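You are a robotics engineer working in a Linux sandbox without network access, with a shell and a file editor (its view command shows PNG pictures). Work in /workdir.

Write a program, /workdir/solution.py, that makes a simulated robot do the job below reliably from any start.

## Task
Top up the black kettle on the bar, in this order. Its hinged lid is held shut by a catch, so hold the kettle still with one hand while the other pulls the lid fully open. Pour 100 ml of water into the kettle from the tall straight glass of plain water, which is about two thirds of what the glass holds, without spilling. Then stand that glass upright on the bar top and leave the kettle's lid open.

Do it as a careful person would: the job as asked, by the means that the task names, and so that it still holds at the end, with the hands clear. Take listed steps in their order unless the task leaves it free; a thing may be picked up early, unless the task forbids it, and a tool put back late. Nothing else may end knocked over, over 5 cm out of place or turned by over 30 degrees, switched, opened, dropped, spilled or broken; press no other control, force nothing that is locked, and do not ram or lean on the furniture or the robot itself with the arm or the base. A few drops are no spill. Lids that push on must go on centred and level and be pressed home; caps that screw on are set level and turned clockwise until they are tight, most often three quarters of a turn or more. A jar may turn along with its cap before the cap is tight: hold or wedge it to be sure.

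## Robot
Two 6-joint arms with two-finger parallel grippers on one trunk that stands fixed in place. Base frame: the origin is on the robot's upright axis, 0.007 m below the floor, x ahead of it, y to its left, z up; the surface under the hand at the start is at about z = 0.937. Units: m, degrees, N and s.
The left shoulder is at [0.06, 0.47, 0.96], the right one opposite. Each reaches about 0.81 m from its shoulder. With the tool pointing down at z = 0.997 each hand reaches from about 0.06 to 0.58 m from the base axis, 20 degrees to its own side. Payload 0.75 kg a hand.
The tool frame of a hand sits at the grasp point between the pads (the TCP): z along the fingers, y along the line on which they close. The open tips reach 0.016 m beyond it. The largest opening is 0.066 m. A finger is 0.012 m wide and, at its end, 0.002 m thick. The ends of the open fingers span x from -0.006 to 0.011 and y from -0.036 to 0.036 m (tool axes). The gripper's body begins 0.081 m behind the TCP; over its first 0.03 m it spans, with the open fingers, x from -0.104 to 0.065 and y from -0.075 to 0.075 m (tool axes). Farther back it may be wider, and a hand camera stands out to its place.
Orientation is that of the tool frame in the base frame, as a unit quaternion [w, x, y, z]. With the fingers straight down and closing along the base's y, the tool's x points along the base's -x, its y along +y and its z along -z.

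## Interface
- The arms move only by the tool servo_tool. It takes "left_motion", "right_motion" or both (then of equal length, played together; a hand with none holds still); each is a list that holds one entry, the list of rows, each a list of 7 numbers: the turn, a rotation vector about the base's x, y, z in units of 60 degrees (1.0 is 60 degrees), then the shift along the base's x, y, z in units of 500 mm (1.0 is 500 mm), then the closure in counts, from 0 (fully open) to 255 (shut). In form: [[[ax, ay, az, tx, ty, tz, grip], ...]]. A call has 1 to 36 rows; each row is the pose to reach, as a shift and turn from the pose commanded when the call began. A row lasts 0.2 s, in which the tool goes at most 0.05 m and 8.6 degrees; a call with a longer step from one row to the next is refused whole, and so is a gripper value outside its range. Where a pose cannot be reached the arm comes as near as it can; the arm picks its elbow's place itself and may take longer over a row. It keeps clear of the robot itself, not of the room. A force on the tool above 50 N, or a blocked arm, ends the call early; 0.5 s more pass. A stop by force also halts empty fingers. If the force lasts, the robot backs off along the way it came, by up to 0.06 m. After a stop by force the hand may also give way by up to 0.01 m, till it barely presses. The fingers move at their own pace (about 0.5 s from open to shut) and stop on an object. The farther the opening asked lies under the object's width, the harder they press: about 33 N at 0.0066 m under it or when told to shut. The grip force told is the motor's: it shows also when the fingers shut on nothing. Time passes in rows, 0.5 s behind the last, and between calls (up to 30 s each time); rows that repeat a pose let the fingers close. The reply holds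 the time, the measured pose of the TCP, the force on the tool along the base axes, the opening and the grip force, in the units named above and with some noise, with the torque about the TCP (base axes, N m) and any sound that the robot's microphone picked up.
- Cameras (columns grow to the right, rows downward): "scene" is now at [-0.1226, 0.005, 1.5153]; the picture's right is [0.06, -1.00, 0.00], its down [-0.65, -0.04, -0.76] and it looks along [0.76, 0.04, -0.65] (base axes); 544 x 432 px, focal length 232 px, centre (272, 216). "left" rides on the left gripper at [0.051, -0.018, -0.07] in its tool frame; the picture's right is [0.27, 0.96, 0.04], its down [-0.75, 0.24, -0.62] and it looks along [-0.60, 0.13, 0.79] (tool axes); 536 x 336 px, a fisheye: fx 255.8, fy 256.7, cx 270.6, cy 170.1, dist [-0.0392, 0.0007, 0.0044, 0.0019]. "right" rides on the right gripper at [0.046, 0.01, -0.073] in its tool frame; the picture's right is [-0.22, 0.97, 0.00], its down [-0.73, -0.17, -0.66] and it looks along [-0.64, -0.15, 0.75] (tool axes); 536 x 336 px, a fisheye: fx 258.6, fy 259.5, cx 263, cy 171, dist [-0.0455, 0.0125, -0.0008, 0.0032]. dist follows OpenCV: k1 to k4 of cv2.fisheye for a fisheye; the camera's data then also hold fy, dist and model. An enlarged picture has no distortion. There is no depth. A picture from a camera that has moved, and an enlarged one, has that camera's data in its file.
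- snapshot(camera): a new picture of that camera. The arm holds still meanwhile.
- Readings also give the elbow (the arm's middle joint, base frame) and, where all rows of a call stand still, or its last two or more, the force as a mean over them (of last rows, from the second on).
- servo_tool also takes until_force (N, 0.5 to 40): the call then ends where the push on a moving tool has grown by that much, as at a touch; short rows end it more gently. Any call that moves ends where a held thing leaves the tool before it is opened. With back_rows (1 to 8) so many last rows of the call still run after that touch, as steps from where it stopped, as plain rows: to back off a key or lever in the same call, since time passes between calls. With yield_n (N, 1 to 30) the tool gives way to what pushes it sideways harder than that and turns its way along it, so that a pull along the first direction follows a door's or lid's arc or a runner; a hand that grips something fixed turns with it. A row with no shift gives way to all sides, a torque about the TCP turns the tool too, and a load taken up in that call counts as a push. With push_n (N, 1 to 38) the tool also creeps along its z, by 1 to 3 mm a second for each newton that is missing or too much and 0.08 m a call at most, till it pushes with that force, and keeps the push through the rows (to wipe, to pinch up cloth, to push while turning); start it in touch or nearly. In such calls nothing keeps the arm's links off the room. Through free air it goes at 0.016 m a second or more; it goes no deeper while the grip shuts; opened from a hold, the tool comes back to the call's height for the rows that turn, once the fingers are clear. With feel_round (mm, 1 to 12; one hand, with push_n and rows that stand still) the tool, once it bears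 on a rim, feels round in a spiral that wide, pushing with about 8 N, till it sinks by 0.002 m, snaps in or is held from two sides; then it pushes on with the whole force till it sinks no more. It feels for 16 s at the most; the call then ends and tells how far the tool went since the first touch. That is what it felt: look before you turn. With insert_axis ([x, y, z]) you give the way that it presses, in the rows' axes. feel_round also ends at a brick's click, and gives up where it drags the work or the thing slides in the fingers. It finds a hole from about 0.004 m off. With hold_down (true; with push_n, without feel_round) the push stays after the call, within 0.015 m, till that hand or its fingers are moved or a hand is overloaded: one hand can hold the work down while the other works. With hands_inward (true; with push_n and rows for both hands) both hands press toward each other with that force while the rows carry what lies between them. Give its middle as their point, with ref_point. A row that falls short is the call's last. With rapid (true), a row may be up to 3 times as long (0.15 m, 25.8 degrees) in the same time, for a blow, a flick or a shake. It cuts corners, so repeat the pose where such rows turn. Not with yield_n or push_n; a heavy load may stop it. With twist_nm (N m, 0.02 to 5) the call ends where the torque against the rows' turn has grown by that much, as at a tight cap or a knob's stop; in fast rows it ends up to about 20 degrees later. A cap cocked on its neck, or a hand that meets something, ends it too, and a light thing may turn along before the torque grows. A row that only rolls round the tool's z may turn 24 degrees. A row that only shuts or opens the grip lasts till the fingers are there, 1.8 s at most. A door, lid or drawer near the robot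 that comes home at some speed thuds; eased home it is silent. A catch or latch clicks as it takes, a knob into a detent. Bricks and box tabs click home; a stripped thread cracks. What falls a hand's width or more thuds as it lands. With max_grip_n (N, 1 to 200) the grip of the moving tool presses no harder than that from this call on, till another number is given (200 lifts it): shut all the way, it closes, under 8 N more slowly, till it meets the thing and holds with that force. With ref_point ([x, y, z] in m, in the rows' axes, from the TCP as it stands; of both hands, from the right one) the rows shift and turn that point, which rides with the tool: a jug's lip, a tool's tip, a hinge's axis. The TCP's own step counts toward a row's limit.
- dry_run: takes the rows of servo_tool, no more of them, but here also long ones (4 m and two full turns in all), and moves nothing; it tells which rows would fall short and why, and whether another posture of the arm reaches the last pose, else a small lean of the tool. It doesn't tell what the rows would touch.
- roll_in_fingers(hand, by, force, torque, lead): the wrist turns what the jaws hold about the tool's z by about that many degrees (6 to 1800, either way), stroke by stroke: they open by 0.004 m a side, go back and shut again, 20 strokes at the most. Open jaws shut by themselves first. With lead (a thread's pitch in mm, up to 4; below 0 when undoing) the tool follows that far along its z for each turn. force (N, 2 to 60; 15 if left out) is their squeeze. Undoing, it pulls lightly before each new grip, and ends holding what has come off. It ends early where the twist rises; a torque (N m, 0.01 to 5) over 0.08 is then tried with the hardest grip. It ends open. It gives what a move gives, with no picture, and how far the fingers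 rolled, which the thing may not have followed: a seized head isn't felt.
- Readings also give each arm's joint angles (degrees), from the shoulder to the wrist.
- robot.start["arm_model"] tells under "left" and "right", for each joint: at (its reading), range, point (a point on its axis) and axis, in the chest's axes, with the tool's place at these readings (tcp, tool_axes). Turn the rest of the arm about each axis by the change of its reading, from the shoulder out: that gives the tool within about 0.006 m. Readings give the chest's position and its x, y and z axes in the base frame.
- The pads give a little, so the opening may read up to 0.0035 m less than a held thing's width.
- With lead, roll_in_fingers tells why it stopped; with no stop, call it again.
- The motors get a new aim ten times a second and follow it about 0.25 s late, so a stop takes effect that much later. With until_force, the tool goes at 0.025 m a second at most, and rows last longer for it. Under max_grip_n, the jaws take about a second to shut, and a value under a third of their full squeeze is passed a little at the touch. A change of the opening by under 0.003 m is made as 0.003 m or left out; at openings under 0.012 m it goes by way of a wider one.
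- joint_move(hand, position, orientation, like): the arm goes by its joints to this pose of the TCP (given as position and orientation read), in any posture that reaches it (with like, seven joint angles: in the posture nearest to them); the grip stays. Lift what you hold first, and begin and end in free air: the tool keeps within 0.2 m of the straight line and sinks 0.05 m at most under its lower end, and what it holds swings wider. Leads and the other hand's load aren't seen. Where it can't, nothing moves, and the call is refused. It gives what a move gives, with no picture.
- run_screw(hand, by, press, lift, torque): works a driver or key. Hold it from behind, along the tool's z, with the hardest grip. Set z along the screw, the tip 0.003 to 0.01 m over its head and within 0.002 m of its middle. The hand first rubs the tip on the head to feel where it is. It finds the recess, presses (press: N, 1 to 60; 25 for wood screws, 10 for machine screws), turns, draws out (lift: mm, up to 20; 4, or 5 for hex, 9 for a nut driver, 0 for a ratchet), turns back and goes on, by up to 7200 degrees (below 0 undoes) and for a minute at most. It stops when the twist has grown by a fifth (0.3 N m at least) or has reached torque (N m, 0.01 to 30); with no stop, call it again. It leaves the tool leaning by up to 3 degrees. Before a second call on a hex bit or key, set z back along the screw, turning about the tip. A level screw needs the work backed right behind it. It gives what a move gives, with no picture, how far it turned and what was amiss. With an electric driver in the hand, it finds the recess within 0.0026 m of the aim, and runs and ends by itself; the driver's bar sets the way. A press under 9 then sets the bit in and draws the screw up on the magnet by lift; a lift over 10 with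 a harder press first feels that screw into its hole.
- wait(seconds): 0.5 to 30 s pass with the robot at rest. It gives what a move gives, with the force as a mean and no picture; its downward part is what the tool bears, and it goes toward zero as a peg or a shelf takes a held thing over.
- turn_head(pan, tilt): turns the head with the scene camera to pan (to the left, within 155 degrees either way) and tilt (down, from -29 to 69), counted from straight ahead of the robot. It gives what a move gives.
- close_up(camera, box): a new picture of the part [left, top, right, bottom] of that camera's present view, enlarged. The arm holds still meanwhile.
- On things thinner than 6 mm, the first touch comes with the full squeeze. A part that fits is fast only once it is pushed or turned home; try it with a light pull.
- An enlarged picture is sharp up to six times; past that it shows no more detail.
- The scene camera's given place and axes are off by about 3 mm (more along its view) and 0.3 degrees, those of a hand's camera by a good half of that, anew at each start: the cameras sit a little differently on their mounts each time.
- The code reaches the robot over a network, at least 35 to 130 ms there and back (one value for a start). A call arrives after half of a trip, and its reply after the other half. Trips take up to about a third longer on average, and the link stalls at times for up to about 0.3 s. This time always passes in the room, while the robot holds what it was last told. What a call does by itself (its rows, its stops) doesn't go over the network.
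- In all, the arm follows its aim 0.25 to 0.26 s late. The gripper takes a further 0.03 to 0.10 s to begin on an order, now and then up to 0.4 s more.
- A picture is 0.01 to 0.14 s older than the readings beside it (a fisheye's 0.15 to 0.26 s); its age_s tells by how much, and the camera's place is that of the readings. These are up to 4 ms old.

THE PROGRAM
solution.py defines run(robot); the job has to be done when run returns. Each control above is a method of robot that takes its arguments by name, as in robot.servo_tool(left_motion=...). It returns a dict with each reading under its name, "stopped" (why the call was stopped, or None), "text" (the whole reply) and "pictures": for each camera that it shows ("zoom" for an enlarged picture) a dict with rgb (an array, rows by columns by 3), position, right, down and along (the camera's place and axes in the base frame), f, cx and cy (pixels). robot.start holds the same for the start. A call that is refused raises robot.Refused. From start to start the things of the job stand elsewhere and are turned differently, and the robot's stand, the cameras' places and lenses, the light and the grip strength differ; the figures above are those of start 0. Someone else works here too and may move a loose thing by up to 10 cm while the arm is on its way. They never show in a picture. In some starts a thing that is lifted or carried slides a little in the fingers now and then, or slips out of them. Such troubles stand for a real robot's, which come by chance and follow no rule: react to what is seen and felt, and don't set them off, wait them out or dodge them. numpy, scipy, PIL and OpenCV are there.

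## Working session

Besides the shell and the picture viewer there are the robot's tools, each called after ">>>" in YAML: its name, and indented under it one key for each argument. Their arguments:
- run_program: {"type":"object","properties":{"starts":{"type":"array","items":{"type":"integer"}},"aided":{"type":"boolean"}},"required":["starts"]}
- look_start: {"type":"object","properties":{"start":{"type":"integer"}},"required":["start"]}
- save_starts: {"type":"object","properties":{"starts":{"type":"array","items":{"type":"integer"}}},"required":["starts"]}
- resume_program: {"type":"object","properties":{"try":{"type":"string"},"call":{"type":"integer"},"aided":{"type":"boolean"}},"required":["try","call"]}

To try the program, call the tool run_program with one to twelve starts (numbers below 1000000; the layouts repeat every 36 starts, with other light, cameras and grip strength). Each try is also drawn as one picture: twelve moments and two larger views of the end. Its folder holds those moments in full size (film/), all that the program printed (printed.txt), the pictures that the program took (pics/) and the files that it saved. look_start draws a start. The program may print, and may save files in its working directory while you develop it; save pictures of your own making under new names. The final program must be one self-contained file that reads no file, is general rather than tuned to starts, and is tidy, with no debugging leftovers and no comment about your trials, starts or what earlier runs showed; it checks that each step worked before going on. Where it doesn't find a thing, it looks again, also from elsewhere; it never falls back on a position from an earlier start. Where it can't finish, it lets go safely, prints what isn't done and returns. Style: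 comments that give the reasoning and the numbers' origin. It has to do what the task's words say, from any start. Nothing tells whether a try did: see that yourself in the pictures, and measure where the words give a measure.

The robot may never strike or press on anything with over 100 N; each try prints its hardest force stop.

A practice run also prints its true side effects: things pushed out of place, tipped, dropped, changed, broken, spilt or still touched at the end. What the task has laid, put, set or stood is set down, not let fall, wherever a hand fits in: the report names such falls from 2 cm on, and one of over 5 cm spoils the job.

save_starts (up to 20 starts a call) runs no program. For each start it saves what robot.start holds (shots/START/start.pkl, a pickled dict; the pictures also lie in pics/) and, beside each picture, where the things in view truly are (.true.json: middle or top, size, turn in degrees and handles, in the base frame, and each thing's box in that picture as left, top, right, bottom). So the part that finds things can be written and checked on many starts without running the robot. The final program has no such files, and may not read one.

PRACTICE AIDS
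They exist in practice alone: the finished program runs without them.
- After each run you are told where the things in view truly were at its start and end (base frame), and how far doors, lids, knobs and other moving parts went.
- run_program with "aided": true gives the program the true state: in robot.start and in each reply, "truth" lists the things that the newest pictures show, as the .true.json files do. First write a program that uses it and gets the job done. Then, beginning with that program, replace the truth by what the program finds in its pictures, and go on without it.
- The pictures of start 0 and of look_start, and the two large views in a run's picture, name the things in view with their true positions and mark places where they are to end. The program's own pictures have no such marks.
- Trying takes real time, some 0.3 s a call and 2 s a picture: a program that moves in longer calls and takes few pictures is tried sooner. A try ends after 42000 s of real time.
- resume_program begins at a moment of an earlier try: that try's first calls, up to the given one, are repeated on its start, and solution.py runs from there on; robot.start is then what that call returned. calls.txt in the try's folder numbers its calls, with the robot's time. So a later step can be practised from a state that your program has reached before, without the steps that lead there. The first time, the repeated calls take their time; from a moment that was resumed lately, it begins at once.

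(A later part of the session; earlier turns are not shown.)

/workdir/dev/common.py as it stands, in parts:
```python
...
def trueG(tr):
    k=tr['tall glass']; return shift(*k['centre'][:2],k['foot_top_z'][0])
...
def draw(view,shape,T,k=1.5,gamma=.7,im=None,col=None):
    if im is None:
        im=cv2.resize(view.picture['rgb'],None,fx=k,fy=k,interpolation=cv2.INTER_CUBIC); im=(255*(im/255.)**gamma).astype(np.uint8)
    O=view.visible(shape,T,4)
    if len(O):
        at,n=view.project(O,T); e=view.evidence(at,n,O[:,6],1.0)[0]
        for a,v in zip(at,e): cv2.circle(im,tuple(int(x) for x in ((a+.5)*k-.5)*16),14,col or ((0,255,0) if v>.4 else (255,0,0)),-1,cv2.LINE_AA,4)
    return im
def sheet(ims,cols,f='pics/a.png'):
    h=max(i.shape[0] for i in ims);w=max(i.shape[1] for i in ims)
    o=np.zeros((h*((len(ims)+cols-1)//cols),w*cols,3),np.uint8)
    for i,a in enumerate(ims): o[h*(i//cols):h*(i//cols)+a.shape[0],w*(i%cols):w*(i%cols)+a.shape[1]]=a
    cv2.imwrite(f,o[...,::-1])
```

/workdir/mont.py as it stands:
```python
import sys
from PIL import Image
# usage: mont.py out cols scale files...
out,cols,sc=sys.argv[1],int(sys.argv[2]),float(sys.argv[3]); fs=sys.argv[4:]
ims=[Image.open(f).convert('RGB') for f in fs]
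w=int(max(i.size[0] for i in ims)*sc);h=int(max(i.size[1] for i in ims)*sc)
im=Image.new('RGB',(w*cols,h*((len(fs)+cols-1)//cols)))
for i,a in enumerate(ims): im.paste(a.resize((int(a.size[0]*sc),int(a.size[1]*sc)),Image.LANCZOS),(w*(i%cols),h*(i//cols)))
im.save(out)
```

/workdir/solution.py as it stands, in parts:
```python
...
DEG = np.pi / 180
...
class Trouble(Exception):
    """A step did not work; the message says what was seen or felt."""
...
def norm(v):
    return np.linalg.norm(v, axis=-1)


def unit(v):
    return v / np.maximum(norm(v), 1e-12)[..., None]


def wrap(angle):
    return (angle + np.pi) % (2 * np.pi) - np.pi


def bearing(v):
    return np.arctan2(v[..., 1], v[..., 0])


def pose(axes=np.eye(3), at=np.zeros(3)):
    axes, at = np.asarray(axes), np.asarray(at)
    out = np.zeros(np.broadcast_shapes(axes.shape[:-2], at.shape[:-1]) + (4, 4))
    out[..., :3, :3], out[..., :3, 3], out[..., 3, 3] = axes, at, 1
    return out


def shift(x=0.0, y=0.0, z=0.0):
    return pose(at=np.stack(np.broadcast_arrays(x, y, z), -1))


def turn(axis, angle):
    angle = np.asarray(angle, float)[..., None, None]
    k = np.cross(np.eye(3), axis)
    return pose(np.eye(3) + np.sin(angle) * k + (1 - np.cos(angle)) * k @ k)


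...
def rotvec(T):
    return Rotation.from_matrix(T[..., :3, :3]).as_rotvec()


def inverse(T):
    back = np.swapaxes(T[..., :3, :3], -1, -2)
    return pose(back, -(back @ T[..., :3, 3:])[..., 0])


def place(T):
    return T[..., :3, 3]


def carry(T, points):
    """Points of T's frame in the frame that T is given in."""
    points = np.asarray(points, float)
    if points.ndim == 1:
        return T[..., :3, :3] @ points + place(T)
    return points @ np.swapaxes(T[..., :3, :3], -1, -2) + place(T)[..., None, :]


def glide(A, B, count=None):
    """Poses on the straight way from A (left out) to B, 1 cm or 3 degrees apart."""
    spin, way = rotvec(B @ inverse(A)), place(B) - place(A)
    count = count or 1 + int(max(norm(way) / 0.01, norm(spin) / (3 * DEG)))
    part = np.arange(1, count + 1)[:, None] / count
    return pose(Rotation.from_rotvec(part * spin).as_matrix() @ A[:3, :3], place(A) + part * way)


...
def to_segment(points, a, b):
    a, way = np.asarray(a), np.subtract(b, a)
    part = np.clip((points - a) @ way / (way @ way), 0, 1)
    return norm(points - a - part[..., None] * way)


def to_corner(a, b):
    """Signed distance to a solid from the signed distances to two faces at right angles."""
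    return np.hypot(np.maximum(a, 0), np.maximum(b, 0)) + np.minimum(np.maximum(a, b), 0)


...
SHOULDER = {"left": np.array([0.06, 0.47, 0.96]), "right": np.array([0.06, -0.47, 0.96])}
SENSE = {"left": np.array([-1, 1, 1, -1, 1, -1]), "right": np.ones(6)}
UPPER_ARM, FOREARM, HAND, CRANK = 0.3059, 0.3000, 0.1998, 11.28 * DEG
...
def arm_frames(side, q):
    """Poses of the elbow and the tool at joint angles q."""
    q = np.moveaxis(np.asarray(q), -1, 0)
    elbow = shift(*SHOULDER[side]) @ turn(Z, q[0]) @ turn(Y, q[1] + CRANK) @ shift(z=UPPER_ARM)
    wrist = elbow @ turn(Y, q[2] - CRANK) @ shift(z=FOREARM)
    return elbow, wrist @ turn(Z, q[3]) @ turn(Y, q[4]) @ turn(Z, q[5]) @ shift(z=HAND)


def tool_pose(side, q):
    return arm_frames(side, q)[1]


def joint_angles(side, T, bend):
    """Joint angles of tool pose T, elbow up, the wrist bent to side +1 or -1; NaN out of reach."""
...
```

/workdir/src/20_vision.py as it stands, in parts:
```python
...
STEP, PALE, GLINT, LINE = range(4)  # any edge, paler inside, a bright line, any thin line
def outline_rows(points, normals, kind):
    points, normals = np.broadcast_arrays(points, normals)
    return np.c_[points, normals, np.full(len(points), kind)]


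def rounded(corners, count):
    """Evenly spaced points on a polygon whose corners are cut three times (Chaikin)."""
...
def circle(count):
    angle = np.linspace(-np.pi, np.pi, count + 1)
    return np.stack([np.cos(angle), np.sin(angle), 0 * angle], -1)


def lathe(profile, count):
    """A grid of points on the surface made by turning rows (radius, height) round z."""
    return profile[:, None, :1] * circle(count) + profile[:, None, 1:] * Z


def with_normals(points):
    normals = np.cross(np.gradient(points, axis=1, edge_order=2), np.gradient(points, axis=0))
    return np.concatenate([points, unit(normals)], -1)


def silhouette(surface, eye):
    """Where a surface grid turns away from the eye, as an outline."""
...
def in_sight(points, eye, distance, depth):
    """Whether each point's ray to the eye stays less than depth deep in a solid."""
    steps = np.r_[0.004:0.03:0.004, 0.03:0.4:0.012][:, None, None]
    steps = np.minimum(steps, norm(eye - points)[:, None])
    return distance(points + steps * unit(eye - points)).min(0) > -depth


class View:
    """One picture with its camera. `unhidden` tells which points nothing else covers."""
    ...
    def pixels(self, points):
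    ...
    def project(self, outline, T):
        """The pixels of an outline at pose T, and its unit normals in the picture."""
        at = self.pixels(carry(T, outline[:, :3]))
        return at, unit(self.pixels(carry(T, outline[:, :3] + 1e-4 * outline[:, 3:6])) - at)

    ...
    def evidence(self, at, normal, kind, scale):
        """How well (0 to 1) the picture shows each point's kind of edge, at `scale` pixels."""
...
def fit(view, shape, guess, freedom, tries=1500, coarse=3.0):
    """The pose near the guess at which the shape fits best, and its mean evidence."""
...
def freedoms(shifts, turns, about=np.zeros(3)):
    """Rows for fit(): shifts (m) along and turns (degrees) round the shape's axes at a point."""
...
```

```bash
cd /workdir
python3 - <<'E'
import pickle
for s,i in ((1,43),(4,42)): print(pickle.load(open(f'runs/007_start{s}/log.pkl','rb'))[i][1]['left_joint angles'])
E
cat > src/30_kettle.py <<'E'
# ---------------------------------------------------------------- the kettle
# Its frame: the origin under the middle of its foot, x toward the handle, z up. The sizes (m)
# were fitted to enlarged pictures from all sides; the curves are given by their corners.
BODY = [(0.0743, 0), (0.0773, 0), (0.0773, 0.003), (0.0786, 0.0065), (0.0786, 0.0225),
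        (0.0692, 0.11), (0.061, 0.18), (0.0586, 0.192)]
LID = [(0.0571, 0.1963), (0.0591, 0.1963), (0.0591, 0.2014), (0.0551, 0.2039),
       (0.03, 0.2055), (0.001, 0.2091)]
KNOB_SIDE = [(0.0055, 0.208), (0.0055, 0.2185), (0.0055, 0.2195), (0.0118, 0.2195),
             (0.0118, 0.2267), (0.001, 0.2267)]
HANDLE = [(0.061, 0, 0.1777), (0.0928, 0, 0.1806), (0.1048, 0, 0.1806), (0.1223, 0, 0.1629),
          (0.1223, 0, 0.1509), (0.127, 0, 0.0778), (0.127, 0, 0.0658), (0.1162, 0, 0.047),
          (0.078, 0, 0.0372)]
HANDLE_RADIUS = 0.0111
RIM_RADIUS, RIM_HEIGHT = 0.0589, 0.1964
LID_FRONT = -0.0425  # the lid is cut off straight here, which leaves the spout open
HINGE = np.array([0.061, 0, 0.199])
KNOB = np.array([-0.0126, 0, 0.223])
FULLY_OPEN = 82 * DEG


def lid_pose(angle):
    return shift(*HINGE) @ turn(Y, angle) @ shift(*-HINGE)


def to_body(p):
    wall = norm(p[..., :2]) - np.interp(p[..., 2], [0.015, 0.11, 0.19], [0.0786, 0.0692, 0.059])
    spout = to_segment(p, (-0.045, 0, 0.16), (-0.066, 0, 0.186)) - 0.011
    return np.minimum(to_corner(wall, p[..., 2] - RIM_HEIGHT), spout)


def to_handle(p):
    bars = (HANDLE[0], HANDLE[2]), HANDLE[2:4], (HANDLE[3], HANDLE[6]), HANDLE[7:9]
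    return np.min([to_segment(p, a, b) for a, b in bars], 0) - HANDLE_RADIUS


def to_lid(p):
    off = norm(p[..., :2])
    return to_corner(np.maximum(off - RIM_RADIUS, LID_FRONT - p[..., 0]),
                     np.maximum(RIM_HEIGHT - p[..., 2], p[..., 2] - 0.209 + 0.1 * off))


def to_knob(p):
    return to_corner(norm((p - KNOB)[..., :2]) - 0.011, np.abs(p[..., 2] - KNOB[2]) - 0.003)


def to_switch(p):
    """The on-off tab sticks out at the foot, 60 degrees round from the handle: a wide berth."""
    return to_segment(p, (0.04, -0.07, 0.022), (0.056, -0.098, 0.022)) - 0.025


def to_kettle(p, lid=0.0):
    on_lid = carry(lid_pose(-lid), p)
    return np.min([to_body(p), to_handle(p), to_lid(on_lid), to_knob(on_lid)], 0)


def kettle_parts():
    around = circle(160)
    spout = around * 0.0207 * np.exp(-(wrap(bearing(around) - np.pi) / 0.293) ** 2)[:, None]
    body = lathe(rounded(BODY, 110), 160)
    body += spout * np.maximum(0, (body[..., 2:] - 0.151) / 0.043) ** 2
    core, section = rounded(HANDLE, 110), circle(20)
    across = np.cross(unit(np.gradient(core, axis=0)), Y)[:, None]
    handle = core[:, None] + HANDLE_RADIUS * (section[:, :1] * Y + section[:, 1:2] * across)
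    lid, knob = lathe(rounded(LID, 44), 160), lathe(rounded(KNOB_SIDE, 30), 40) + KNOB[0] * X
    rim = around * RIM_RADIUS + spout + RIM_HEIGHT * Z
    return [with_normals(surface) for surface in (body, handle, lid, knob)], rim


KETTLE_SURFACES, KETTLE_RIM = kettle_parts()


def curve_outline(points, eye, kind):
    return outline_rows(points, unit(np.cross(np.gradient(points, axis=0), eye - points)), kind)


def moved(T, outline):
    return np.c_[carry(T, outline[:, :3]), outline[:, 3:6] @ T[:3, :3].T, outline[:, 6]]


def kettle_shape(lid=0.0, with_body=True):
    """The function that gives the kettle's outline from an eye, with the lid at this angle."""
    def shape(eye):
        lid_eye = carry(lid_pose(-lid), eye)
        dome, knob = (silhouette(surface, lid_eye) for surface in KETTLE_SURFACES[2:])
        front = np.linspace([LID_FRONT, -0.036, 0.2018], [LID_FRONT, 0.036, 0.2018], 40)
        rows = moved(lid_pose(lid), np.r_[dome[dome[:, 0] > LID_FRONT], knob,
                                          curve_outline(front, lid_eye, STEP)])
        if with_body:
            rim = curve_outline(KETTLE_RIM, eye, GLINT)
            near = np.sum(rim[:, :2] * (eye[:2] - rim[:, :2]), 1) > 0
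            body, handle = (silhouette(surface, eye) for surface in KETTLE_SURFACES[:2])
            rows = np.r_[rows, body, handle, rim[near | (rim[:, 0] < LID_FRONT) | (lid > 0.3)]]
        return rows[in_sight(rows[:, :3], eye, lambda p: to_kettle(p, lid), 0.0015)]
    return shape


E
cat > src/50_arm.py <<'E'
# ---------------------------------------------------------------- one arm
WIDE = 0.066  # the hand's largest opening


def to_fingers(p, gap):
    """Roughly the distance to the two wedge-shaped fingers, in the tool frame."""
    x, y, z = p[..., 0] - 0.002, np.abs(p[..., 1]) - gap / 2, p[..., 2]
    return np.max([np.abs(x) - np.interp(z, [-0.08, -0.05, 0.016], [0.024, 0.03, 0.006]),
                   np.interp(z, [-0.08, 0.016], [0.009, 0]) - y,
                   y - np.interp(z, [-0.04, 0.016], [0.026, 0.002]), z - 0.016, -0.08 - z], 0)


class Arm:
    """Moves one arm along paths of true joint angles, and learns how its readings are off."""

    def __init__(self, robot, readings, side):
        self.robot, self.readings, self.side = robot, readings, side
        self.mount = inverse(self.read_pose()) @ View(robot.start["pictures"][side]).camera
        # What has to be added to the readings: six joint angles and a shift. Seen against
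        # the kettle, nearly all of the "2 to 6 degrees" sits in the waist and the wrist.
        self.offsets = np.zeros(9)
        self.doubt = np.diag(np.r_[np.array([0.9, 0.3, 0.3, 2.2, 2, 2.4]) * DEG, [0.003] * 3] ** 2)
        self.aim = self.read_angles() - np.array([0, 0.2, 0.3, 0, 0, 0]) * DEG  # sag at rest
        self.closure = 0

    def reading(self, name):
        return self.readings[f"{self.side}_{name}"]

    def read_pose(self):
        axes = Rotation.from_quat(np.roll(self.reading("orientation"), -1)).as_matrix()
        return pose(axes, self.reading("position"))

    def read_angles(self):
        q = np.delete(self.reading("joint angles"), 2) * DEG * SENSE[self.side]
        finer = joint_angles(self.side, self.read_pose(), 1)  # the pose has more digits
        return np.r_[finer[:3], q[3:]] if q[2] > CRANK + 10 * DEG else q

    @property
    def gap(self):
        return self.reading("finger_gap")

    @property
    def q(self):
        return self.read_angles() + self.offsets[:6]

    @property
    def tool(self):
        return shift(*self.offsets[6:]) @ tool_pose(self.side, self.q)

    def angles(self, T, bend=None):
        bend = np.copysign(1, self.q[4]) if bend is None else bend
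        return joint_angles(self.side, shift(*-self.offsets[6:]) @ T, bend)

    def trail(self, q, way, before):
        """How far each joint comes to rest from its aim after moving this way.

        Friction makes a dead band, widest in the shoulder, which stays 2 to 3.5 degrees
        short when it lifts, the more the farther the arm is stretched out (read off the
        joints in free air).
        """
        elbow, tool = arm_frames(self.side, q)
        reach = norm(((place(elbow) + carry(tool, -0.12 * Z)) / 2 - SHOULDER[self.side])[:2])
        rising = np.array([-0.2, 0.25, -0.25, -0.2, -0.15, -0.1]) * DEG
        falling = np.array([0.15, 1.6 + 3.8 * reach, 0.95, 0.1, 0.25, 0.1]) * DEG
        return np.where(way > 0.03 * DEG, rising, np.where(way < -0.03 * DEG, falling, before))

    def follow(self, path, speed=1.0, rest=0, **options):
        """Go through these joint angles, at a share of the top speed, then rest some rows."""
        if np.isnan(path).any():
            raise Trouble(f"the {self.side} hand cannot reach that far")
        q, aims = self.read_angles(), [self.aim]
        for target in np.reshape(path, (-1, 6)) - self.offsets[:6]:
            aim = target - self.trail(target, target - q, q - aims[-1])
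            A, B = tool_pose(self.side, [aims[-1], aim])
            rows = max(norm(place(B) - place(A)) / 0.04, norm(rotvec(B @ inverse(A))) / (7.5 * DEG),
                       np.abs(aim - aims[-1]).max() / (12 * DEG))
            aims += list(np.linspace(aims[-1], aim, 2 + int(rows / speed))[1:])
            q = target
        self.play(aims[1:] + aims[-1:] * rest, **options)

    def play(self, aims, **options):
        for first in range(0, len(aims), 36):
            part = np.array(aims[first:first + 36])
            A, B = tool_pose(self.side, self.aim), tool_pose(self.side, part)
            rows = np.c_[rotvec(B @ inverse(A)) / (60 * DEG), (place(B) - place(A)) / 0.5,
                         np.full(len(B), self.closure)]
            reply = self.robot.servo_tool(**{f"{self.side}_motion": [rows.tolist()]}, **options)
            self.readings.update(reply)
            self.aim = part[-1]
            if reply["stopped"] or "out of reach" in reply["text"]:
                self.aim = self.read_angles() - np.array([0, 1.2, 0.3, 0, 0, 0]) * DEG  # mid-band
                raise Trouble(f"the {self.side} arm stopped: {reply['stopped'] or 'out of reach'}")

    def glide_to(self, T, speed=0.5, **options):
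        self.follow(self.angles(glide(self.tool, T)), speed, **options)

    def settle(self, T, within=0.0015, rounds=4):
        """Nudge the joints that are still off till the tool is at T."""
        goal = self.angles(T)
        for _ in range(rounds):
            if norm(place(T) - place(self.tool)) < within:
                break
            short, slack = goal - self.q, self.read_angles() - self.aim
            short *= np.abs(short) > np.array([0.06, 0.12, 0.15, 0.4, 0.3, 0.4]) * DEG
            # A joint that already pulls harder than the dead band says keeps that pull.
            band = self.trail(goal, short, slack)
            self.play([self.aim + short + np.where((slack - band) * short > 0, slack - band, 0)])

    def grip(self, opening, force=200):
        self.closure = round(255 * (1 - opening / WIDE))
        self.play([self.aim] * 2, max_grip_n=force)

    def view(self, unhidden):
        """A picture from the hand's camera, placed by the corrected readings."""
        self.readings.update(self.robot.wait(seconds=0.5))  # a fisheye's picture is 0.26 s old
        picture = dict(self.robot.snapshot(camera=self.side)["pictures"][self.side])
        tool, gap = self.tool, self.gap
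        picture.update(zip(("right", "down", "along", "position"), (tool @ self.mount)[:3].T))

        def past_fingers(points, eye):
            steps = np.minimum(np.arange(0.02, 0.125, 0.004)[:, None], norm(points - eye))
            rays = carry(inverse(tool), eye + steps[..., None] * unit(points - eye))
            return (to_fingers(rays, gap).min(0) > 0.003) & unhidden(points, eye)
        return View(picture, past_fingers)

    def seeming(self, T):
        """How each offset would make a thing at pose T seem to shift and turn, in its frame."""
        nudges = 1e-4 * np.eye(9)
        tools = pose(at=self.offsets[6:] + nudges[:, 6:]) @ tool_pose(self.side, self.q + nudges[:, :6])
        seen = inverse(T) @ self.tool @ inverse(tools) @ T
        return np.c_[place(seen), rotvec(seen)].T / 1e-4

    def freedom(self, T):
        """The rows for fit() that stand for the present doubt about the offsets."""
        return (self.seeming(T) @ np.linalg.cholesky(self.doubt)).T

    def calibrate(self, T, seen, spread):
        """A Kalman step: a thing known to be at pose T seemed to be at `seen`."""
        H, miss = self.seeming(T), inverse(T) @ seen
        gain = self.doubt @ H.T @ np.linalg.inv(H @ self.doubt @ H.T + np.diag(spread) ** 2)
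        self.offsets += gain @ np.r_[place(miss), rotvec(miss)]
        self.doubt -= gain @ H @ self.doubt


E
cat > dev/spy.py <<'E'
import pickle as _pk
def log(*a):
    with np.printoptions(precision=4,suppress=True,linewidth=250), open('log.txt','a') as f: print(*a,file=f)
def fm(a,k=1): return '['+' '.join(f'{x:.{k}f}' for x in np.ravel(a))+']'
class Spy:
    def __init__(s,r):
        s.r=r; s.start=r.start; s.Refused=r.Refused; s.n=0; s.truth={}; s.last={}; s.all=[]; s.note('start',{},r.start)
    def note(s,name,kw,r):
        s.last.update({k:v for k,v in r.items() if k.startswith(('left_','right_'))})
        for t in r.get('truth',[]): s.truth[t['name']]=t
        s.all.append((name,{k:v for k,v in r.items() if k!='pictures'},dict(s.truth),dict(s.last)))
        if name in('servo_tool','joint_move'):
            h=kw.get('hand') or ('left' if 'left_motion' in kw else 'right')
            x={k:v for k,v in r.items() if not k.startswith(('left_','right_','chest','head','left joints','right joints')) and 'mean' not in k and k not in('time','text','pictures','truth','stopped')}
            log(f"  #{s.n} {h[0]} t{r['time']}",fm(r[h+'_position'],3),'F',fm(r[h+'_contact_force'],0),'gap',r[h+'_finger_gap'],r[h+'_finger_force'],r['stopped'] or '',x or '')
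    def __getattr__(s,name):
        def f(**kw):
            s.n+=1; r=getattr(s.r,name)(**kw); s.note(name,kw,r); return r
        return f
    def K(s):
        k=s.truth['kettle']; return shift(*k['centre'][:2],k['foot_top_z'][0])@turn(Z,k['yaw']*DEG)@shift(-0.0305)
    def G(s):
        k=s.truth['tall glass']; return shift(*k['centre'][:2],k['foot_top_z'][0])
    def zoom(s,P,z=4,tag=''):
        p=s.start['pictures']['scene'] if not hasattr(s,'_sc') or callable(s._sc) else s._sc
        u=View(p).pixels(np.array(P)); w=np.array([272,216])/z; u=np.clip(u,w,[544,432]-w)
        r=s.close_up(camera='scene',box=[int(round(x)) for x in (*(u-w),*(u+w))]); s.tell(tag); return r['pictures']['zoom']
    def tell(s,tag=''):
        if 'kettle' not in s.truth: return
        k=s.truth['kettle']; g=s.truth.get('tall glass',{})
        log('TRUTH',tag,'K',k['centre'],k['yaw'],k['tilt'],'lid',s.truth['kettle lid']['now'],'G',g.get('centre'),g.get('tilt'))
    def save(s): _pk.dump(s.all,open('log.pkl','wb'))
E
cat > dev/t4.py <<'E'
def aimT(at,az,pitch,roll=0): return shift(*at)@turn(Z,az*DEG)@turn(Y,(90+pitch)*DEG)@turn(Z,roll*DEG)
def line(a,b): return np.linspace(a,b,2+int(np.abs((b-a)*[1.6,1.6,1.3,.6,.7,.6]).max()/(4*DEG)))[1:]
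def look(s,a,lid=0):
    K=s.K(); v=a.view(lambda p,e:True); a.doubt[6:,6:]+=np.eye(3)*.003**2
    T,m=fit(v,kettle_shape(lid),K,a.freedom(K)); c=shift(0.03,0,.17)
    a.calibrate(K@c,T@c,np.r_[[.001]*3,.5*DEG,.5*DEG,1*DEG]); log('look',round(m,2),fm(a.offsets[:6]/DEG),fm(a.offsets[6:]*1e3))
def main(s):
    rd=dict(s.start); L,R=Arm(s,rd,'left'),Arm(s,rd,'right'); K=s.K()
    def tr(t): s.zoom(carry(s.K(),[.03,0,.18]),3,t)
    H=aimT([.124,0,.125],180,10)@shift(-.002,0,.02)
    R.follow(line(R.q,R.angles(K@H@shift(z=-.11))))
    look(s,R); R.glide_to(K@H@shift(z=-.06)); look(s,R); R.glide_to(K@H); R.settle(K@H); R.grip(0); tr('gripped')
    for name,D in (('back5',shift(.05)),('fwd',shift()),('side5',shift(0,.05)),('ret',shift()),('rot-30',turn(Z,-30*DEG)),('ret',shift()),('lift2',shift(z=.02)),('down',shift())):
        R.glide_to(K@D@H,0.25); tr(name+fm(carry(K@D,[.0305,0,.098]),3))
    K=s.K()
    N=aimT(KNOB-[0,0,.003],90,10)@shift(-.002,0,-.002)
    q=L.angles(K@N@shift(z=-.12)); log(q/DEG)
    L.follow(line(L.q,q)); look(s,L); L.grip(.045); L.glide_to(K@N@shift(z=-.05)); look(s,L)
    N=aimT(KNOB,90,10)@shift(-.002,0,-.002)
    L.glide_to(K@N); L.settle(K@N); tr('at knob'); L.view(lambda p,e:True); L.grip(0); tr('knob')
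    a0=0
    for a in (3,6,9,12,16,20,30,50,70,82):
        L.follow(L.angles(K@lid_pose(np.linspace(a0,a,2+(a-a0)//4)[1:]*DEG)@N),0.3); a0=a; tr(f'lid{a}')
        if a in (30,50,70,82):
            L.grip(.04); s.wait(seconds=1); tr('let go')
            if a<82: L.grip(0)
    L.glide_to(L.tool@shift(z=-.08)); R.grip(WIDE); R.glide_to(R.tool@shift(z=-.08)); tr('end')
def run(robot):
    s=Spy(robot)
    try: main(s)
    except Trouble as e: log('TROUBLE',e)
    finally: s.save()
E
cat src/*.py dev/spy.py dev/t4.py > solution.py
```

```text
[49.3, 4.3, 0.0, 102.7, 19.0, -0.9, 54.9]
[4.9, 28.2, 0.0, 54.0, -63.0, -0.8, 1.0]
```

>>> run_program:
  starts: [3]
  aided: true

```text
start 3: the program ran to its end; ended at 99 s after 81 calls; force stops 0; side effects: none; picture: runs/008_start3/film.png
truly, at the start (base frame, m): kettle middle [0.379, -0.086, 1.027], turned -152.0 degrees; kettle lid middle [0.404, -0.073, 1.128], turned to -0.0 degrees (shut 0.0, open 82.0); tall glass middle [0.609, 0.307, 1.005], turned 136.0 degrees; bar top top [0.635, 0.004, 0.93], turned -94.0 degrees; green bottle cap middle [0.678, -0.528, 1.023], turned -120.0 degrees; hip flask cap middle [0.686, -0.428, 1.022], turned -113.0 degrees; green-capped bottle middle [0.678, -0.528, 0.976], turned -120.0 degrees; round hip flask middle [0.686, -0.428, 0.977], turned -113.0 degrees
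truly, at the end (base frame, m): kettle middle [0.374, -0.083, 1.027], turned -150.0 degrees; kettle lid middle [0.398, -0.07, 1.131], turned to 2.9 degrees (shut 0.0, open 82.0); tall glass middle [0.609, 0.307, 1.005], turned 136.0 degrees; bar top top [0.635, 0.004, 0.93], turned -94.0 degrees; kettle switch middle [0.305, -0.012, 0.952], turned to 0.0 degrees (shut 0.0, open 14.0); right bar cupboard drawer middle [0.489, -0.287, 0.777], slid to 0.0 (shut 0.0, open 0.455)
truly, parts that move: kettle lid turns from 0 (shut) to 82 (open) degrees: -0 at the start, -0 to 29.1 on the way, 2.9 at the end; kettle switch turns from 0 (shut) to 14 (open) degrees: -0 at the start, -0 to -0 on the way, 0 at the end; right bar cupboard drawer slides from 0 (shut) to 455 (open) mm: 0 at the start, 0 to 0 on the way, 0 at the end
```

```bash
cd /workdir; sed 's/ G \[.*//' runs/008_start3/log.txt | cut -c1-220 | head -66; cd runs/008_start3/pics; ls *.png | tr '\n' ' '
```

```text
  #1 r t7.9 [0.246 -0.194 1.081] F [1 9 2] gap 0.0659 0.0  
  #2 r t8.8 [0.219 -0.174 1.074] F [-1 13 -1] gap 0.0659 0.0  
look 0.8 [0.9 -0.0 0.0 -1.0 0.6 -1.4] [-5.6 -2.6 0.9]
  #5 r t12.5 [0.271 -0.151 1.063] F [-4 -12 -1] gap 0.0659 0.0  
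look 0.83 [0.9 -0.0 0.0 -1.0 0.6 -1.6] [-4.7 -2.0 0.9]
  #8 r t16.1 [0.322 -0.122 1.052] F [-7 -11 0] gap 0.0659 0.1  
  #9 r t16.9 [0.324 -0.122 1.050] F [-5 -11 -1] gap 0.0659 0.0  
  #10 r t17.6 [0.324 -0.123 1.048] F [1 2 5] gap 0.0659 0.1  
  #11 r t19.0 [0.324 -0.123 1.047] F [1 -2 6] gap 0.0152 33.3  
TRUTH gripped K [0.379, -0.086, 1.027] -151.0 0 lid -0.0
  #13 r t21.2 [0.279 -0.147 1.046] F [7 17 -8] gap 0.0152 33.1  
TRUTH back5[0.335 -0.109 1.028] K [0.336, -0.111, 1.027] -152.0 0 lid -0.0
  #15 r t23.2 [0.322 -0.123 1.046] F [-10 -12 -4] gap 0.0152 33.1  
TRUTH fwd[0.379 -0.086 1.028] K [0.377, -0.086, 1.027] -152.0 0 lid -0.0
  #17 r t25.2 [0.341 -0.166 1.047] F [4 16 -4] gap 0.0152 33.3  
TRUTH side5[0.402 -0.130 1.028] K [0.39, -0.12, 1.027] -144.0 0 lid -0.0
  #19 r t27.2 [0.327 -0.128 1.046] F [-2 -15 -3] gap 0.0152 33.0  
TRUTH ret[0.379 -0.086 1.028] K [0.38, -0.089, 1.027] -150.0 0 lid -0.0
  #21 r t32.1 [0.311 -0.070 1.045] F [-2 -18 -2] gap 0.0148 32.6  
TRUTH rot-30[0.375 -0.071 1.028] K [0.375, -0.063, 1.027] -179.0 0 lid -0.0
  #23 r t36.7 [0.324 -0.125 1.046] F [2 15 -5] gap 0.0148 33.4  
TRUTH ret[0.379 -0.086 1.028] K [0.377, -0.086, 1.027] -150.0 0 lid -0.0
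  #25 r t38.1 [0.323 -0.124 1.058] F [3 3 -20] gap 0.0152 33.2  
TRUTH lift2[0.379 -0.086 1.048] K [0.376, -0.086, 1.034] -150.0 4 lid -0.0
  #27 r t39.7 [0.322 -0.122 1.047] F [1 -1 3] gap 0.0148 32.7  
TRUTH down[0.379 -0.086 1.028] K [0.375, -0.084, 1.028] -150.0 0 lid -0.0
[-53.0846  -5.9387 106.8375 -96.8913   6.8596  98.147 ]
  #29 l t45.9 [0.354 0.043 1.174] F [3 -1 3] gap 0.0659 0.1  
look 0.74 [-0.3 -0.1 -0.1 -0.9 0.8 -0.4] [1.4 -3.3 1.7]
  #32 l t48.7 [0.353 0.042 1.173] F [1 1 0] gap 0.0449 0.0  
  #33 l t50.7 [0.389 -0.012 1.157] F [-7 13 1] gap 0.0449 0.1  
look 0.64 [-0.2 -0.0 -0.1 -0.9 0.9 -0.4] [2.0 -3.0 1.0]
  #36 l t54.5 [0.412 -0.056 1.152] F [-9 11 3] gap 0.0449 0.0  
  #37 l t55.4 [0.415 -0.056 1.154] F [-12 10 3] gap 0.0449 0.0  
TRUTH at knob K [0.375, -0.084, 1.027] -150.0 0 lid -0.0
  #41 l t57.6 [0.413 -0.057 1.154] F [-12 9 2] gap 0.0211 32.8  
TRUTH knob K [0.375, -0.084, 1.027] -150.0 0 lid 0.0
  #43 l t58.9 [0.413 -0.058 1.155] F [-0 -2 -3] gap 0.0211 32.7  
TRUTH lid3 K [0.375, -0.084, 1.027] -150.0 0 lid 1.1
  #45 l t60.3 [0.410 -0.059 1.162] F [2 -6 -4] gap 0.0207 32.9  
TRUTH lid6 K [0.375, -0.084, 1.027] -150.0 0 lid 6.0
  #47 l t61.9 [0.408 -0.060 1.166] F [0 -6 -6] gap 0.0207 33.1  
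TRUTH lid9 K [0.374, -0.084, 1.027] -150.0 0 lid 8.5
  #49 l t63.5 [0.406 -0.061 1.171] F [4 -8 -7] gap 0.0207 32.9  
TRUTH lid12 K [0.374, -0.084, 1.028] -150.0 0 lid 11.5
  #51 l t65.3 [0.400 -0.063 1.177] F [2 -1 -10] gap 0.0207 33.1  
TRUTH lid16 K [0.374, -0.083, 1.028] -150.0 0 lid 15.6
  #53 l t67.1 [0.396 -0.066 1.181] F [3 -4 -8] gap 0.0207 32.9  
TRUTH lid20 K [0.374, -0.083, 1.028] -150.0 0 lid 19.2
  #55 l t69.3 [0.386 -0.072 1.189] F [5 -3 -6] gap 0.0207 33.0  
TRUTH lid30 K [0.374, -0.083, 1.028] -150.0 0 lid 29.1
  #57 l t70.5 [0.386 -0.070 1.195] F [2 1 -5] gap 0.0406 0.0  
TRUTH let go K [0.374, -0.083, 1.027] -150.0 0 lid 2.9
  #60 l t73.3 [0.386 -0.070 1.195] F [2 2 -6] gap 0.0 21.9  
  #61 l t76.4 [0.369 -0.082 1.202] F [-3 15 -0] gap 0.0 21.5  
TRUTH lid50 K [0.374, -0.083, 1.027] -150.0 0 lid 2.9
  #63 l t77.6 [0.369 -0.083 1.202] F [-5 14 -3] gap 0.0402 0.0  
TRUTH let go K [0.374, -0.083, 1.027] -150.0 0 lid 2.9
  #66 l t80.6 [0.370 -0.082 1.203] F [-4 9 2] gap 0.0 26.0  
  #67 l t83.6 [0.346 -0.097 1.202] F [2 0 4] gap 0.0 25.9  
TRUTH lid70 K [0.374, -0.083, 1.027] -150.0 0 lid 2.9
  #69 l t84.8 [0.346 -0.097 1.202] F [-0 2 1] gap 0.0402 0.0  
TRUTH let go K [0.374, -0.083, 1.027] -150.0 0 lid 2.9
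  #72 l t87.5 [0.346 -0.097 1.202] F [0 -0 4] gap 0.0 26.2  
  #73 l t89.7 [0.333 -0.104 1.201] F [1 0 4] gap 0.0 26.0  
TRUTH lid82 K [0.374, -0.083, 1.027] -150.0 0 lid 2.9
000_left.png 000_right.png 000_scene.png 005_right.png 009_right.png 015_zoom.png 017_zoom.png 019_zoom.png 022_zoom.png 024_zoom.png 027_zoom.png 029_zoom.png 032_zoom.png 034_zoom.png 038_left.png 043_left.png 046_zoom.png 048_left.png 051_zoom.png 053_zoom.png 055_zoom.png 057_zoom.png 060_zoom.png 062_zoom.png 064_zoom.png 067_zoom.png 070_zoom.png 074_zoom.png 077_zoom.png 081_zoom.png 084_zoom.png 088_zoom.png 091_zoom.png 096_zoom.png 
```

```bash
cd /workdir; d=runs/008_start3/pics; python3 mont.py pics/a.png 3 1 $d/009_right.png $d/043_left.png $d/048_left.png $d/046_zoom.png $d/067_zoom.png $d/091_zoom.png
```

```text
(no output)
```

View /workdir/pics/a.png

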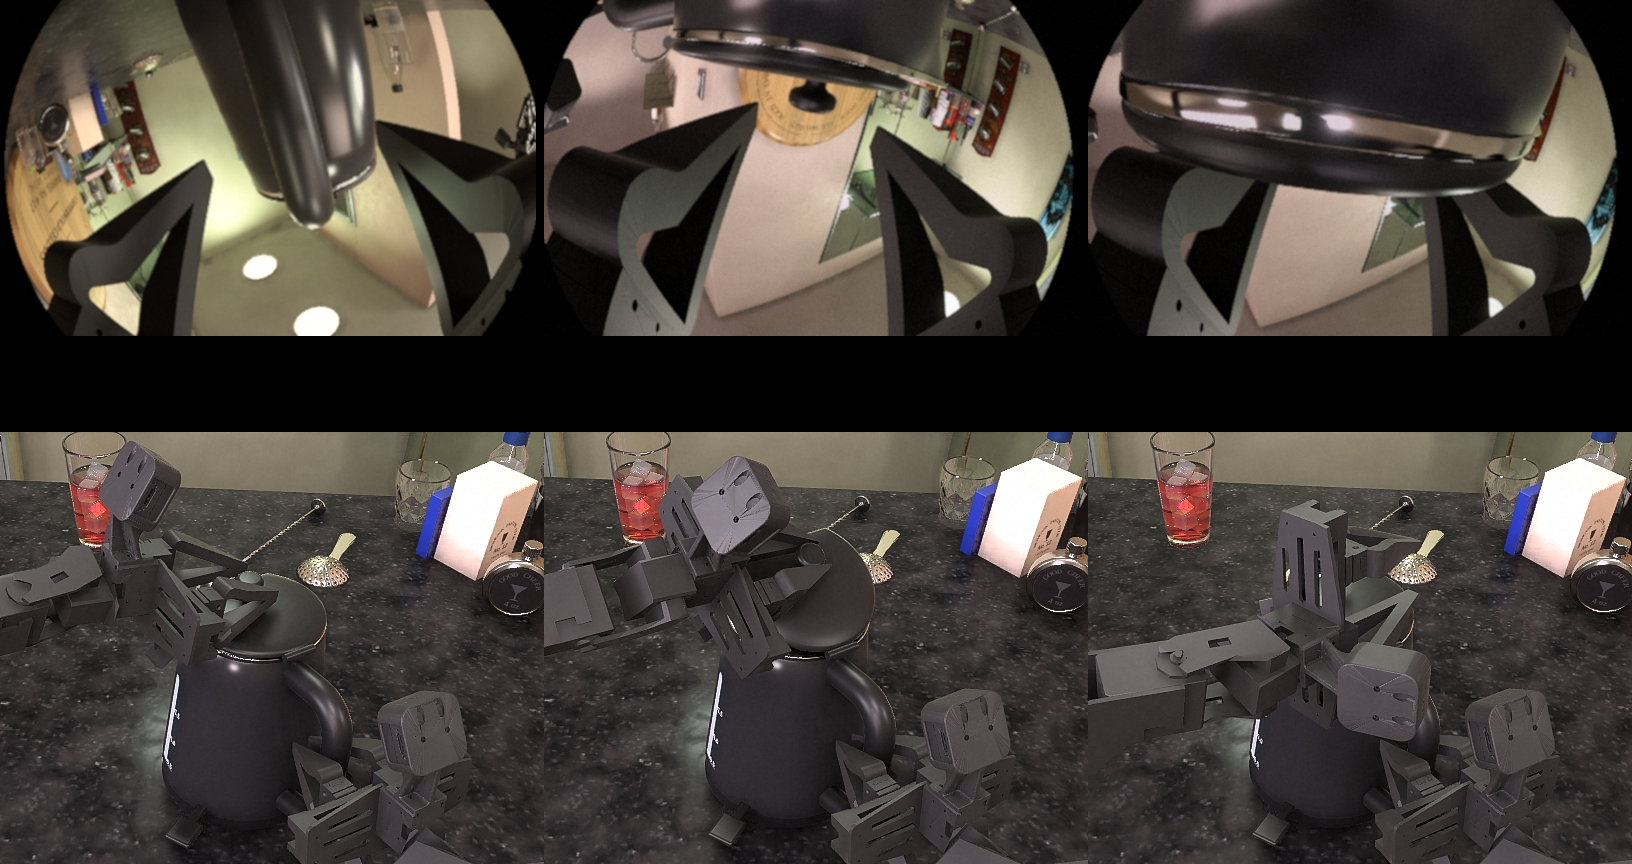

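```bash
cd /workdir; cat > dev/g2.py <<'E'
exec(open('dev/common.py').read())
A=[];B=[]
for f in sorted(glob.glob('runs/007_*/log.pkl')):
    for tag,r,tr,last in pickle.load(open(f,'rb')):
        if tag not in('glass','hg'): continue
        r={**last,**r}; h=list(r['pictures'])[0]; v=View(r['pictures'][h]); o=place(trueG(tr))
        a,b=np.meshgrid(np.arange(-.05,.05,.0005),np.arange(.19,-.035,-.0005))
        u=v.pixels(o+a[...,None]*unit(np.cross(o-v.eye,Z))+b[...,None]*Z).astype(np.float32)
        (A if tag=='glass' else B).append(cv2.remap(v.picture['rgb'],u[...,0],u[...,1],cv2.INTER_CUBIC))
sheet(A+B[:12],9)
E
python3 dev/g2.py
```

```text
(no output)
```

View /workdir/pics/a.png

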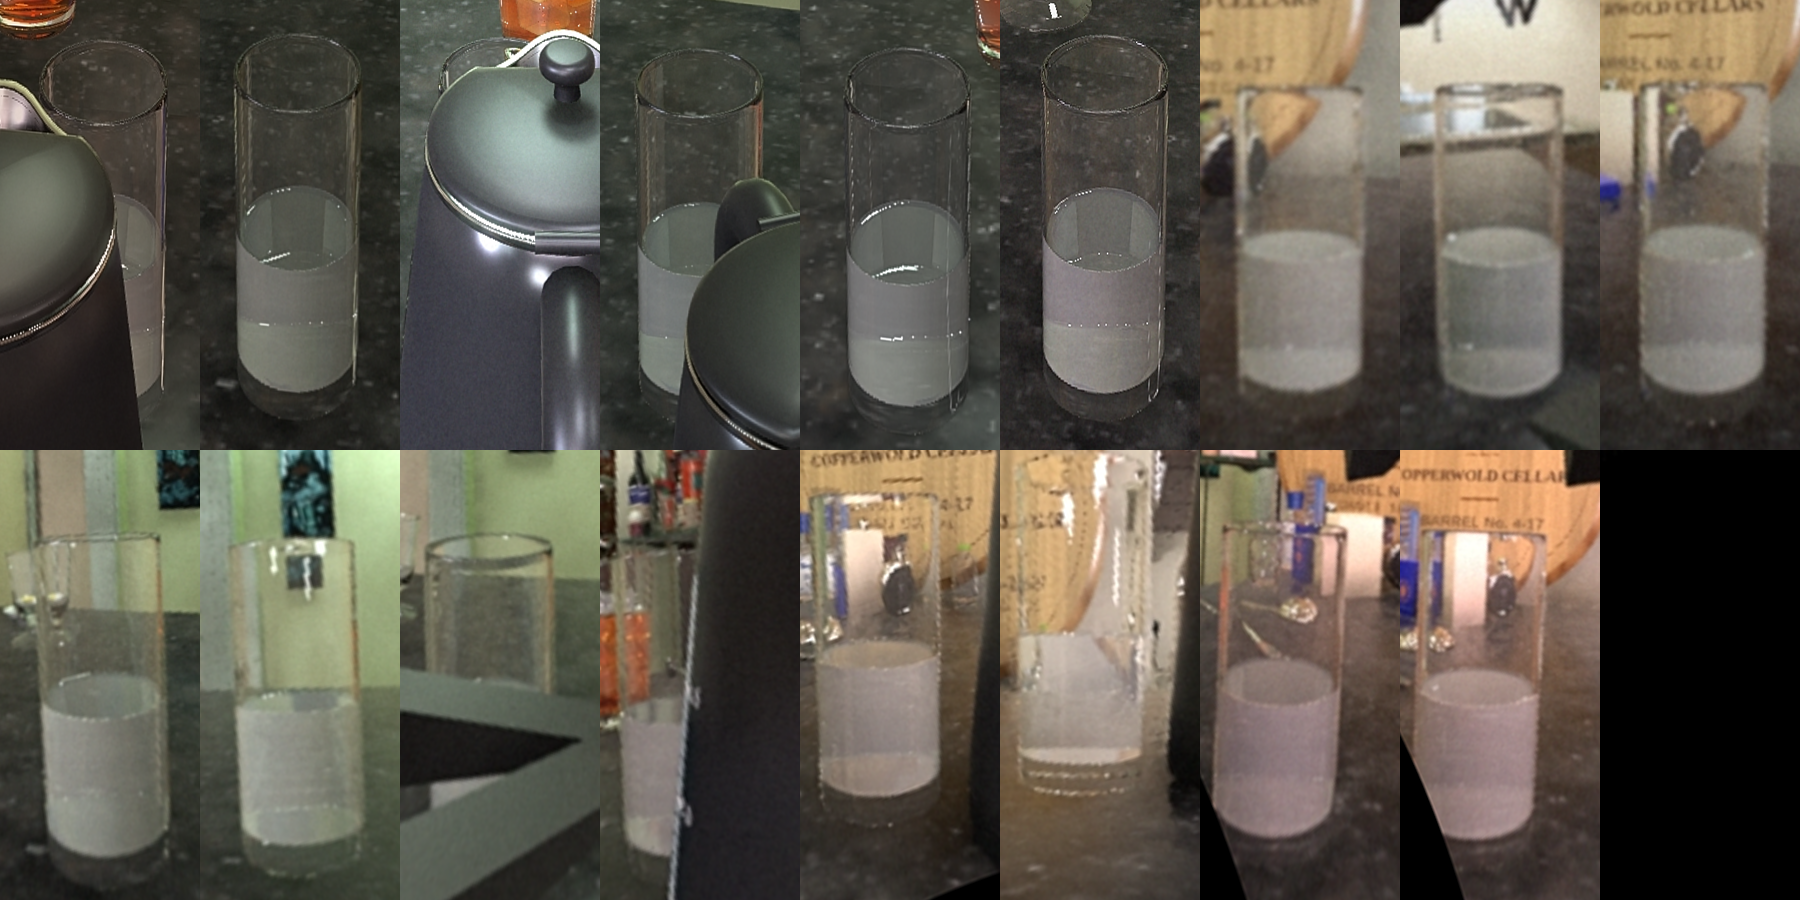

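```bash
cd /workdir; cat > dev/g3.py <<'E'
exec(open('dev/common.py').read())
from scipy.optimize import minimize
items=[]
for s in (7,8,2):
    d=pickle.load(open(f'runs/004_start{s}/out.pkl','rb')); items.append((View(d['tall glass']['pictures']['zoom']),trueG({t['name']:t for t in d['start']['truth']})))
for s in (1,6,8):
    for tag,r,tr,last in pickle.load(open(f'runs/007_start{s}/log.pkl','rb')):
        if tag=='glass': items.append((View(r['pictures']['zoom']),trueG(tr)))
def mk(p):
    r0,r1,floor,level,dw,df,dr,far=p
    R=lambda z:r0+(r1-r0)*z/.15
    def shape(eye):
        a=circle(80); near=a@unit(eye*[1,1,0]); rows=[]
        def ring(r,z,m,kind,s):
            P=a*r+z*Z; n=unit(np.cross(np.cross(Z,a),eye-P)); n*=np.sign(n[:,2:])*s
            rows.append(outline_rows(P[m],n[m],kind))
        ring(r1-dr,.149,near<2,LINE,1); ring(R(level)-dw,level,near>.3,PALE,1); ring(R(level)-dw,level+far,near<-.3,PALE,1); ring(R(floor)-df,floor,near>.2,PALE,-1)
        ring(r0,0,near>.3,STEP,-1)
        for s in (1,-1):
            n=turn(Z,bearing(eye)+s*np.arccos(.031/norm(eye[:2])))[:3,0]
            for z,k in ((np.linspace(.016,.064,30),PALE),(np.linspace(.08,.145,30),STEP)): rows.append(outline_rows(n*R(z)[:,None]+z[:,None]*Z,n,k))
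        return np.concatenate(rows)
    return shape
ims=[];fr=freedoms(.004,[.3,.3,0])
for v,G in items:
    best=max([(*fit(v,mk([.029,.0315,.014,l,.002,.001,.001,0]),G,fr,300)[::-1],l) for l in np.arange(.064,.08,.002)],key=lambda x:x[0])
    p=np.array([.029,.0315,.014,best[2],.002,.001,.001,0]); T=best[1]
    def f(x,sc):
        U=T@shift(*x[8:]*1e-3); O=mk(p+x[:8]*1e-3)(carry(inverse(U),v.eye)); at,n=v.project(O,U); e,s=v.evidence(at,n,O[:,6],sc)
        return -np.mean(np.minimum(s,.4))+2e-4*np.sum(((place(U)-place(G))/.004)**2)
    x=np.zeros(11)
    for sc in (2,1): x=minimize(f,x,args=(sc,),method='Powell',bounds=[(-2.5,2.5)]*11).x
    p=p+x[:8]*1e-3; T=T@shift(*x[8:]*1e-3)
    print(round(best[0],2),p*1e3,(place(T)-place(G))*1e3)
    ims.append(draw(v,mk(p),T,2.5)[130:950,480:880])
sheet(ims[:4],4)
E
python3 dev/g3.py
```

```text
0.69 [29.9 30.6 12.4 71.   2.5  2.  -0.2  2. ] [-4.2  2.4  2.8]
0.77 [29.4 32.3 13.9 71.5  1.7 -0.1  0.9 -0.3] [-3.6 -4.4  8.1]
0.7 [30.3 30.3 15.9 71.7  2.  -0.3 -0.1  1. ] [-4.9  0.7  3. ]
0.79 [28.4 32.3 14.8 71.1  3.  -0.8  1.7  2. ] [-4.7  0.9  8.4]
0.65 [30.  29.4 15.3 71.6  2.3  0.1 -0.4  2.2] [ 0.1 -4.  -2.8]
0.76 [29.  32.2 14.1 71.7  1.9 -0.4  1.  -0.1] [-5.4 -2.8  9.2]
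```

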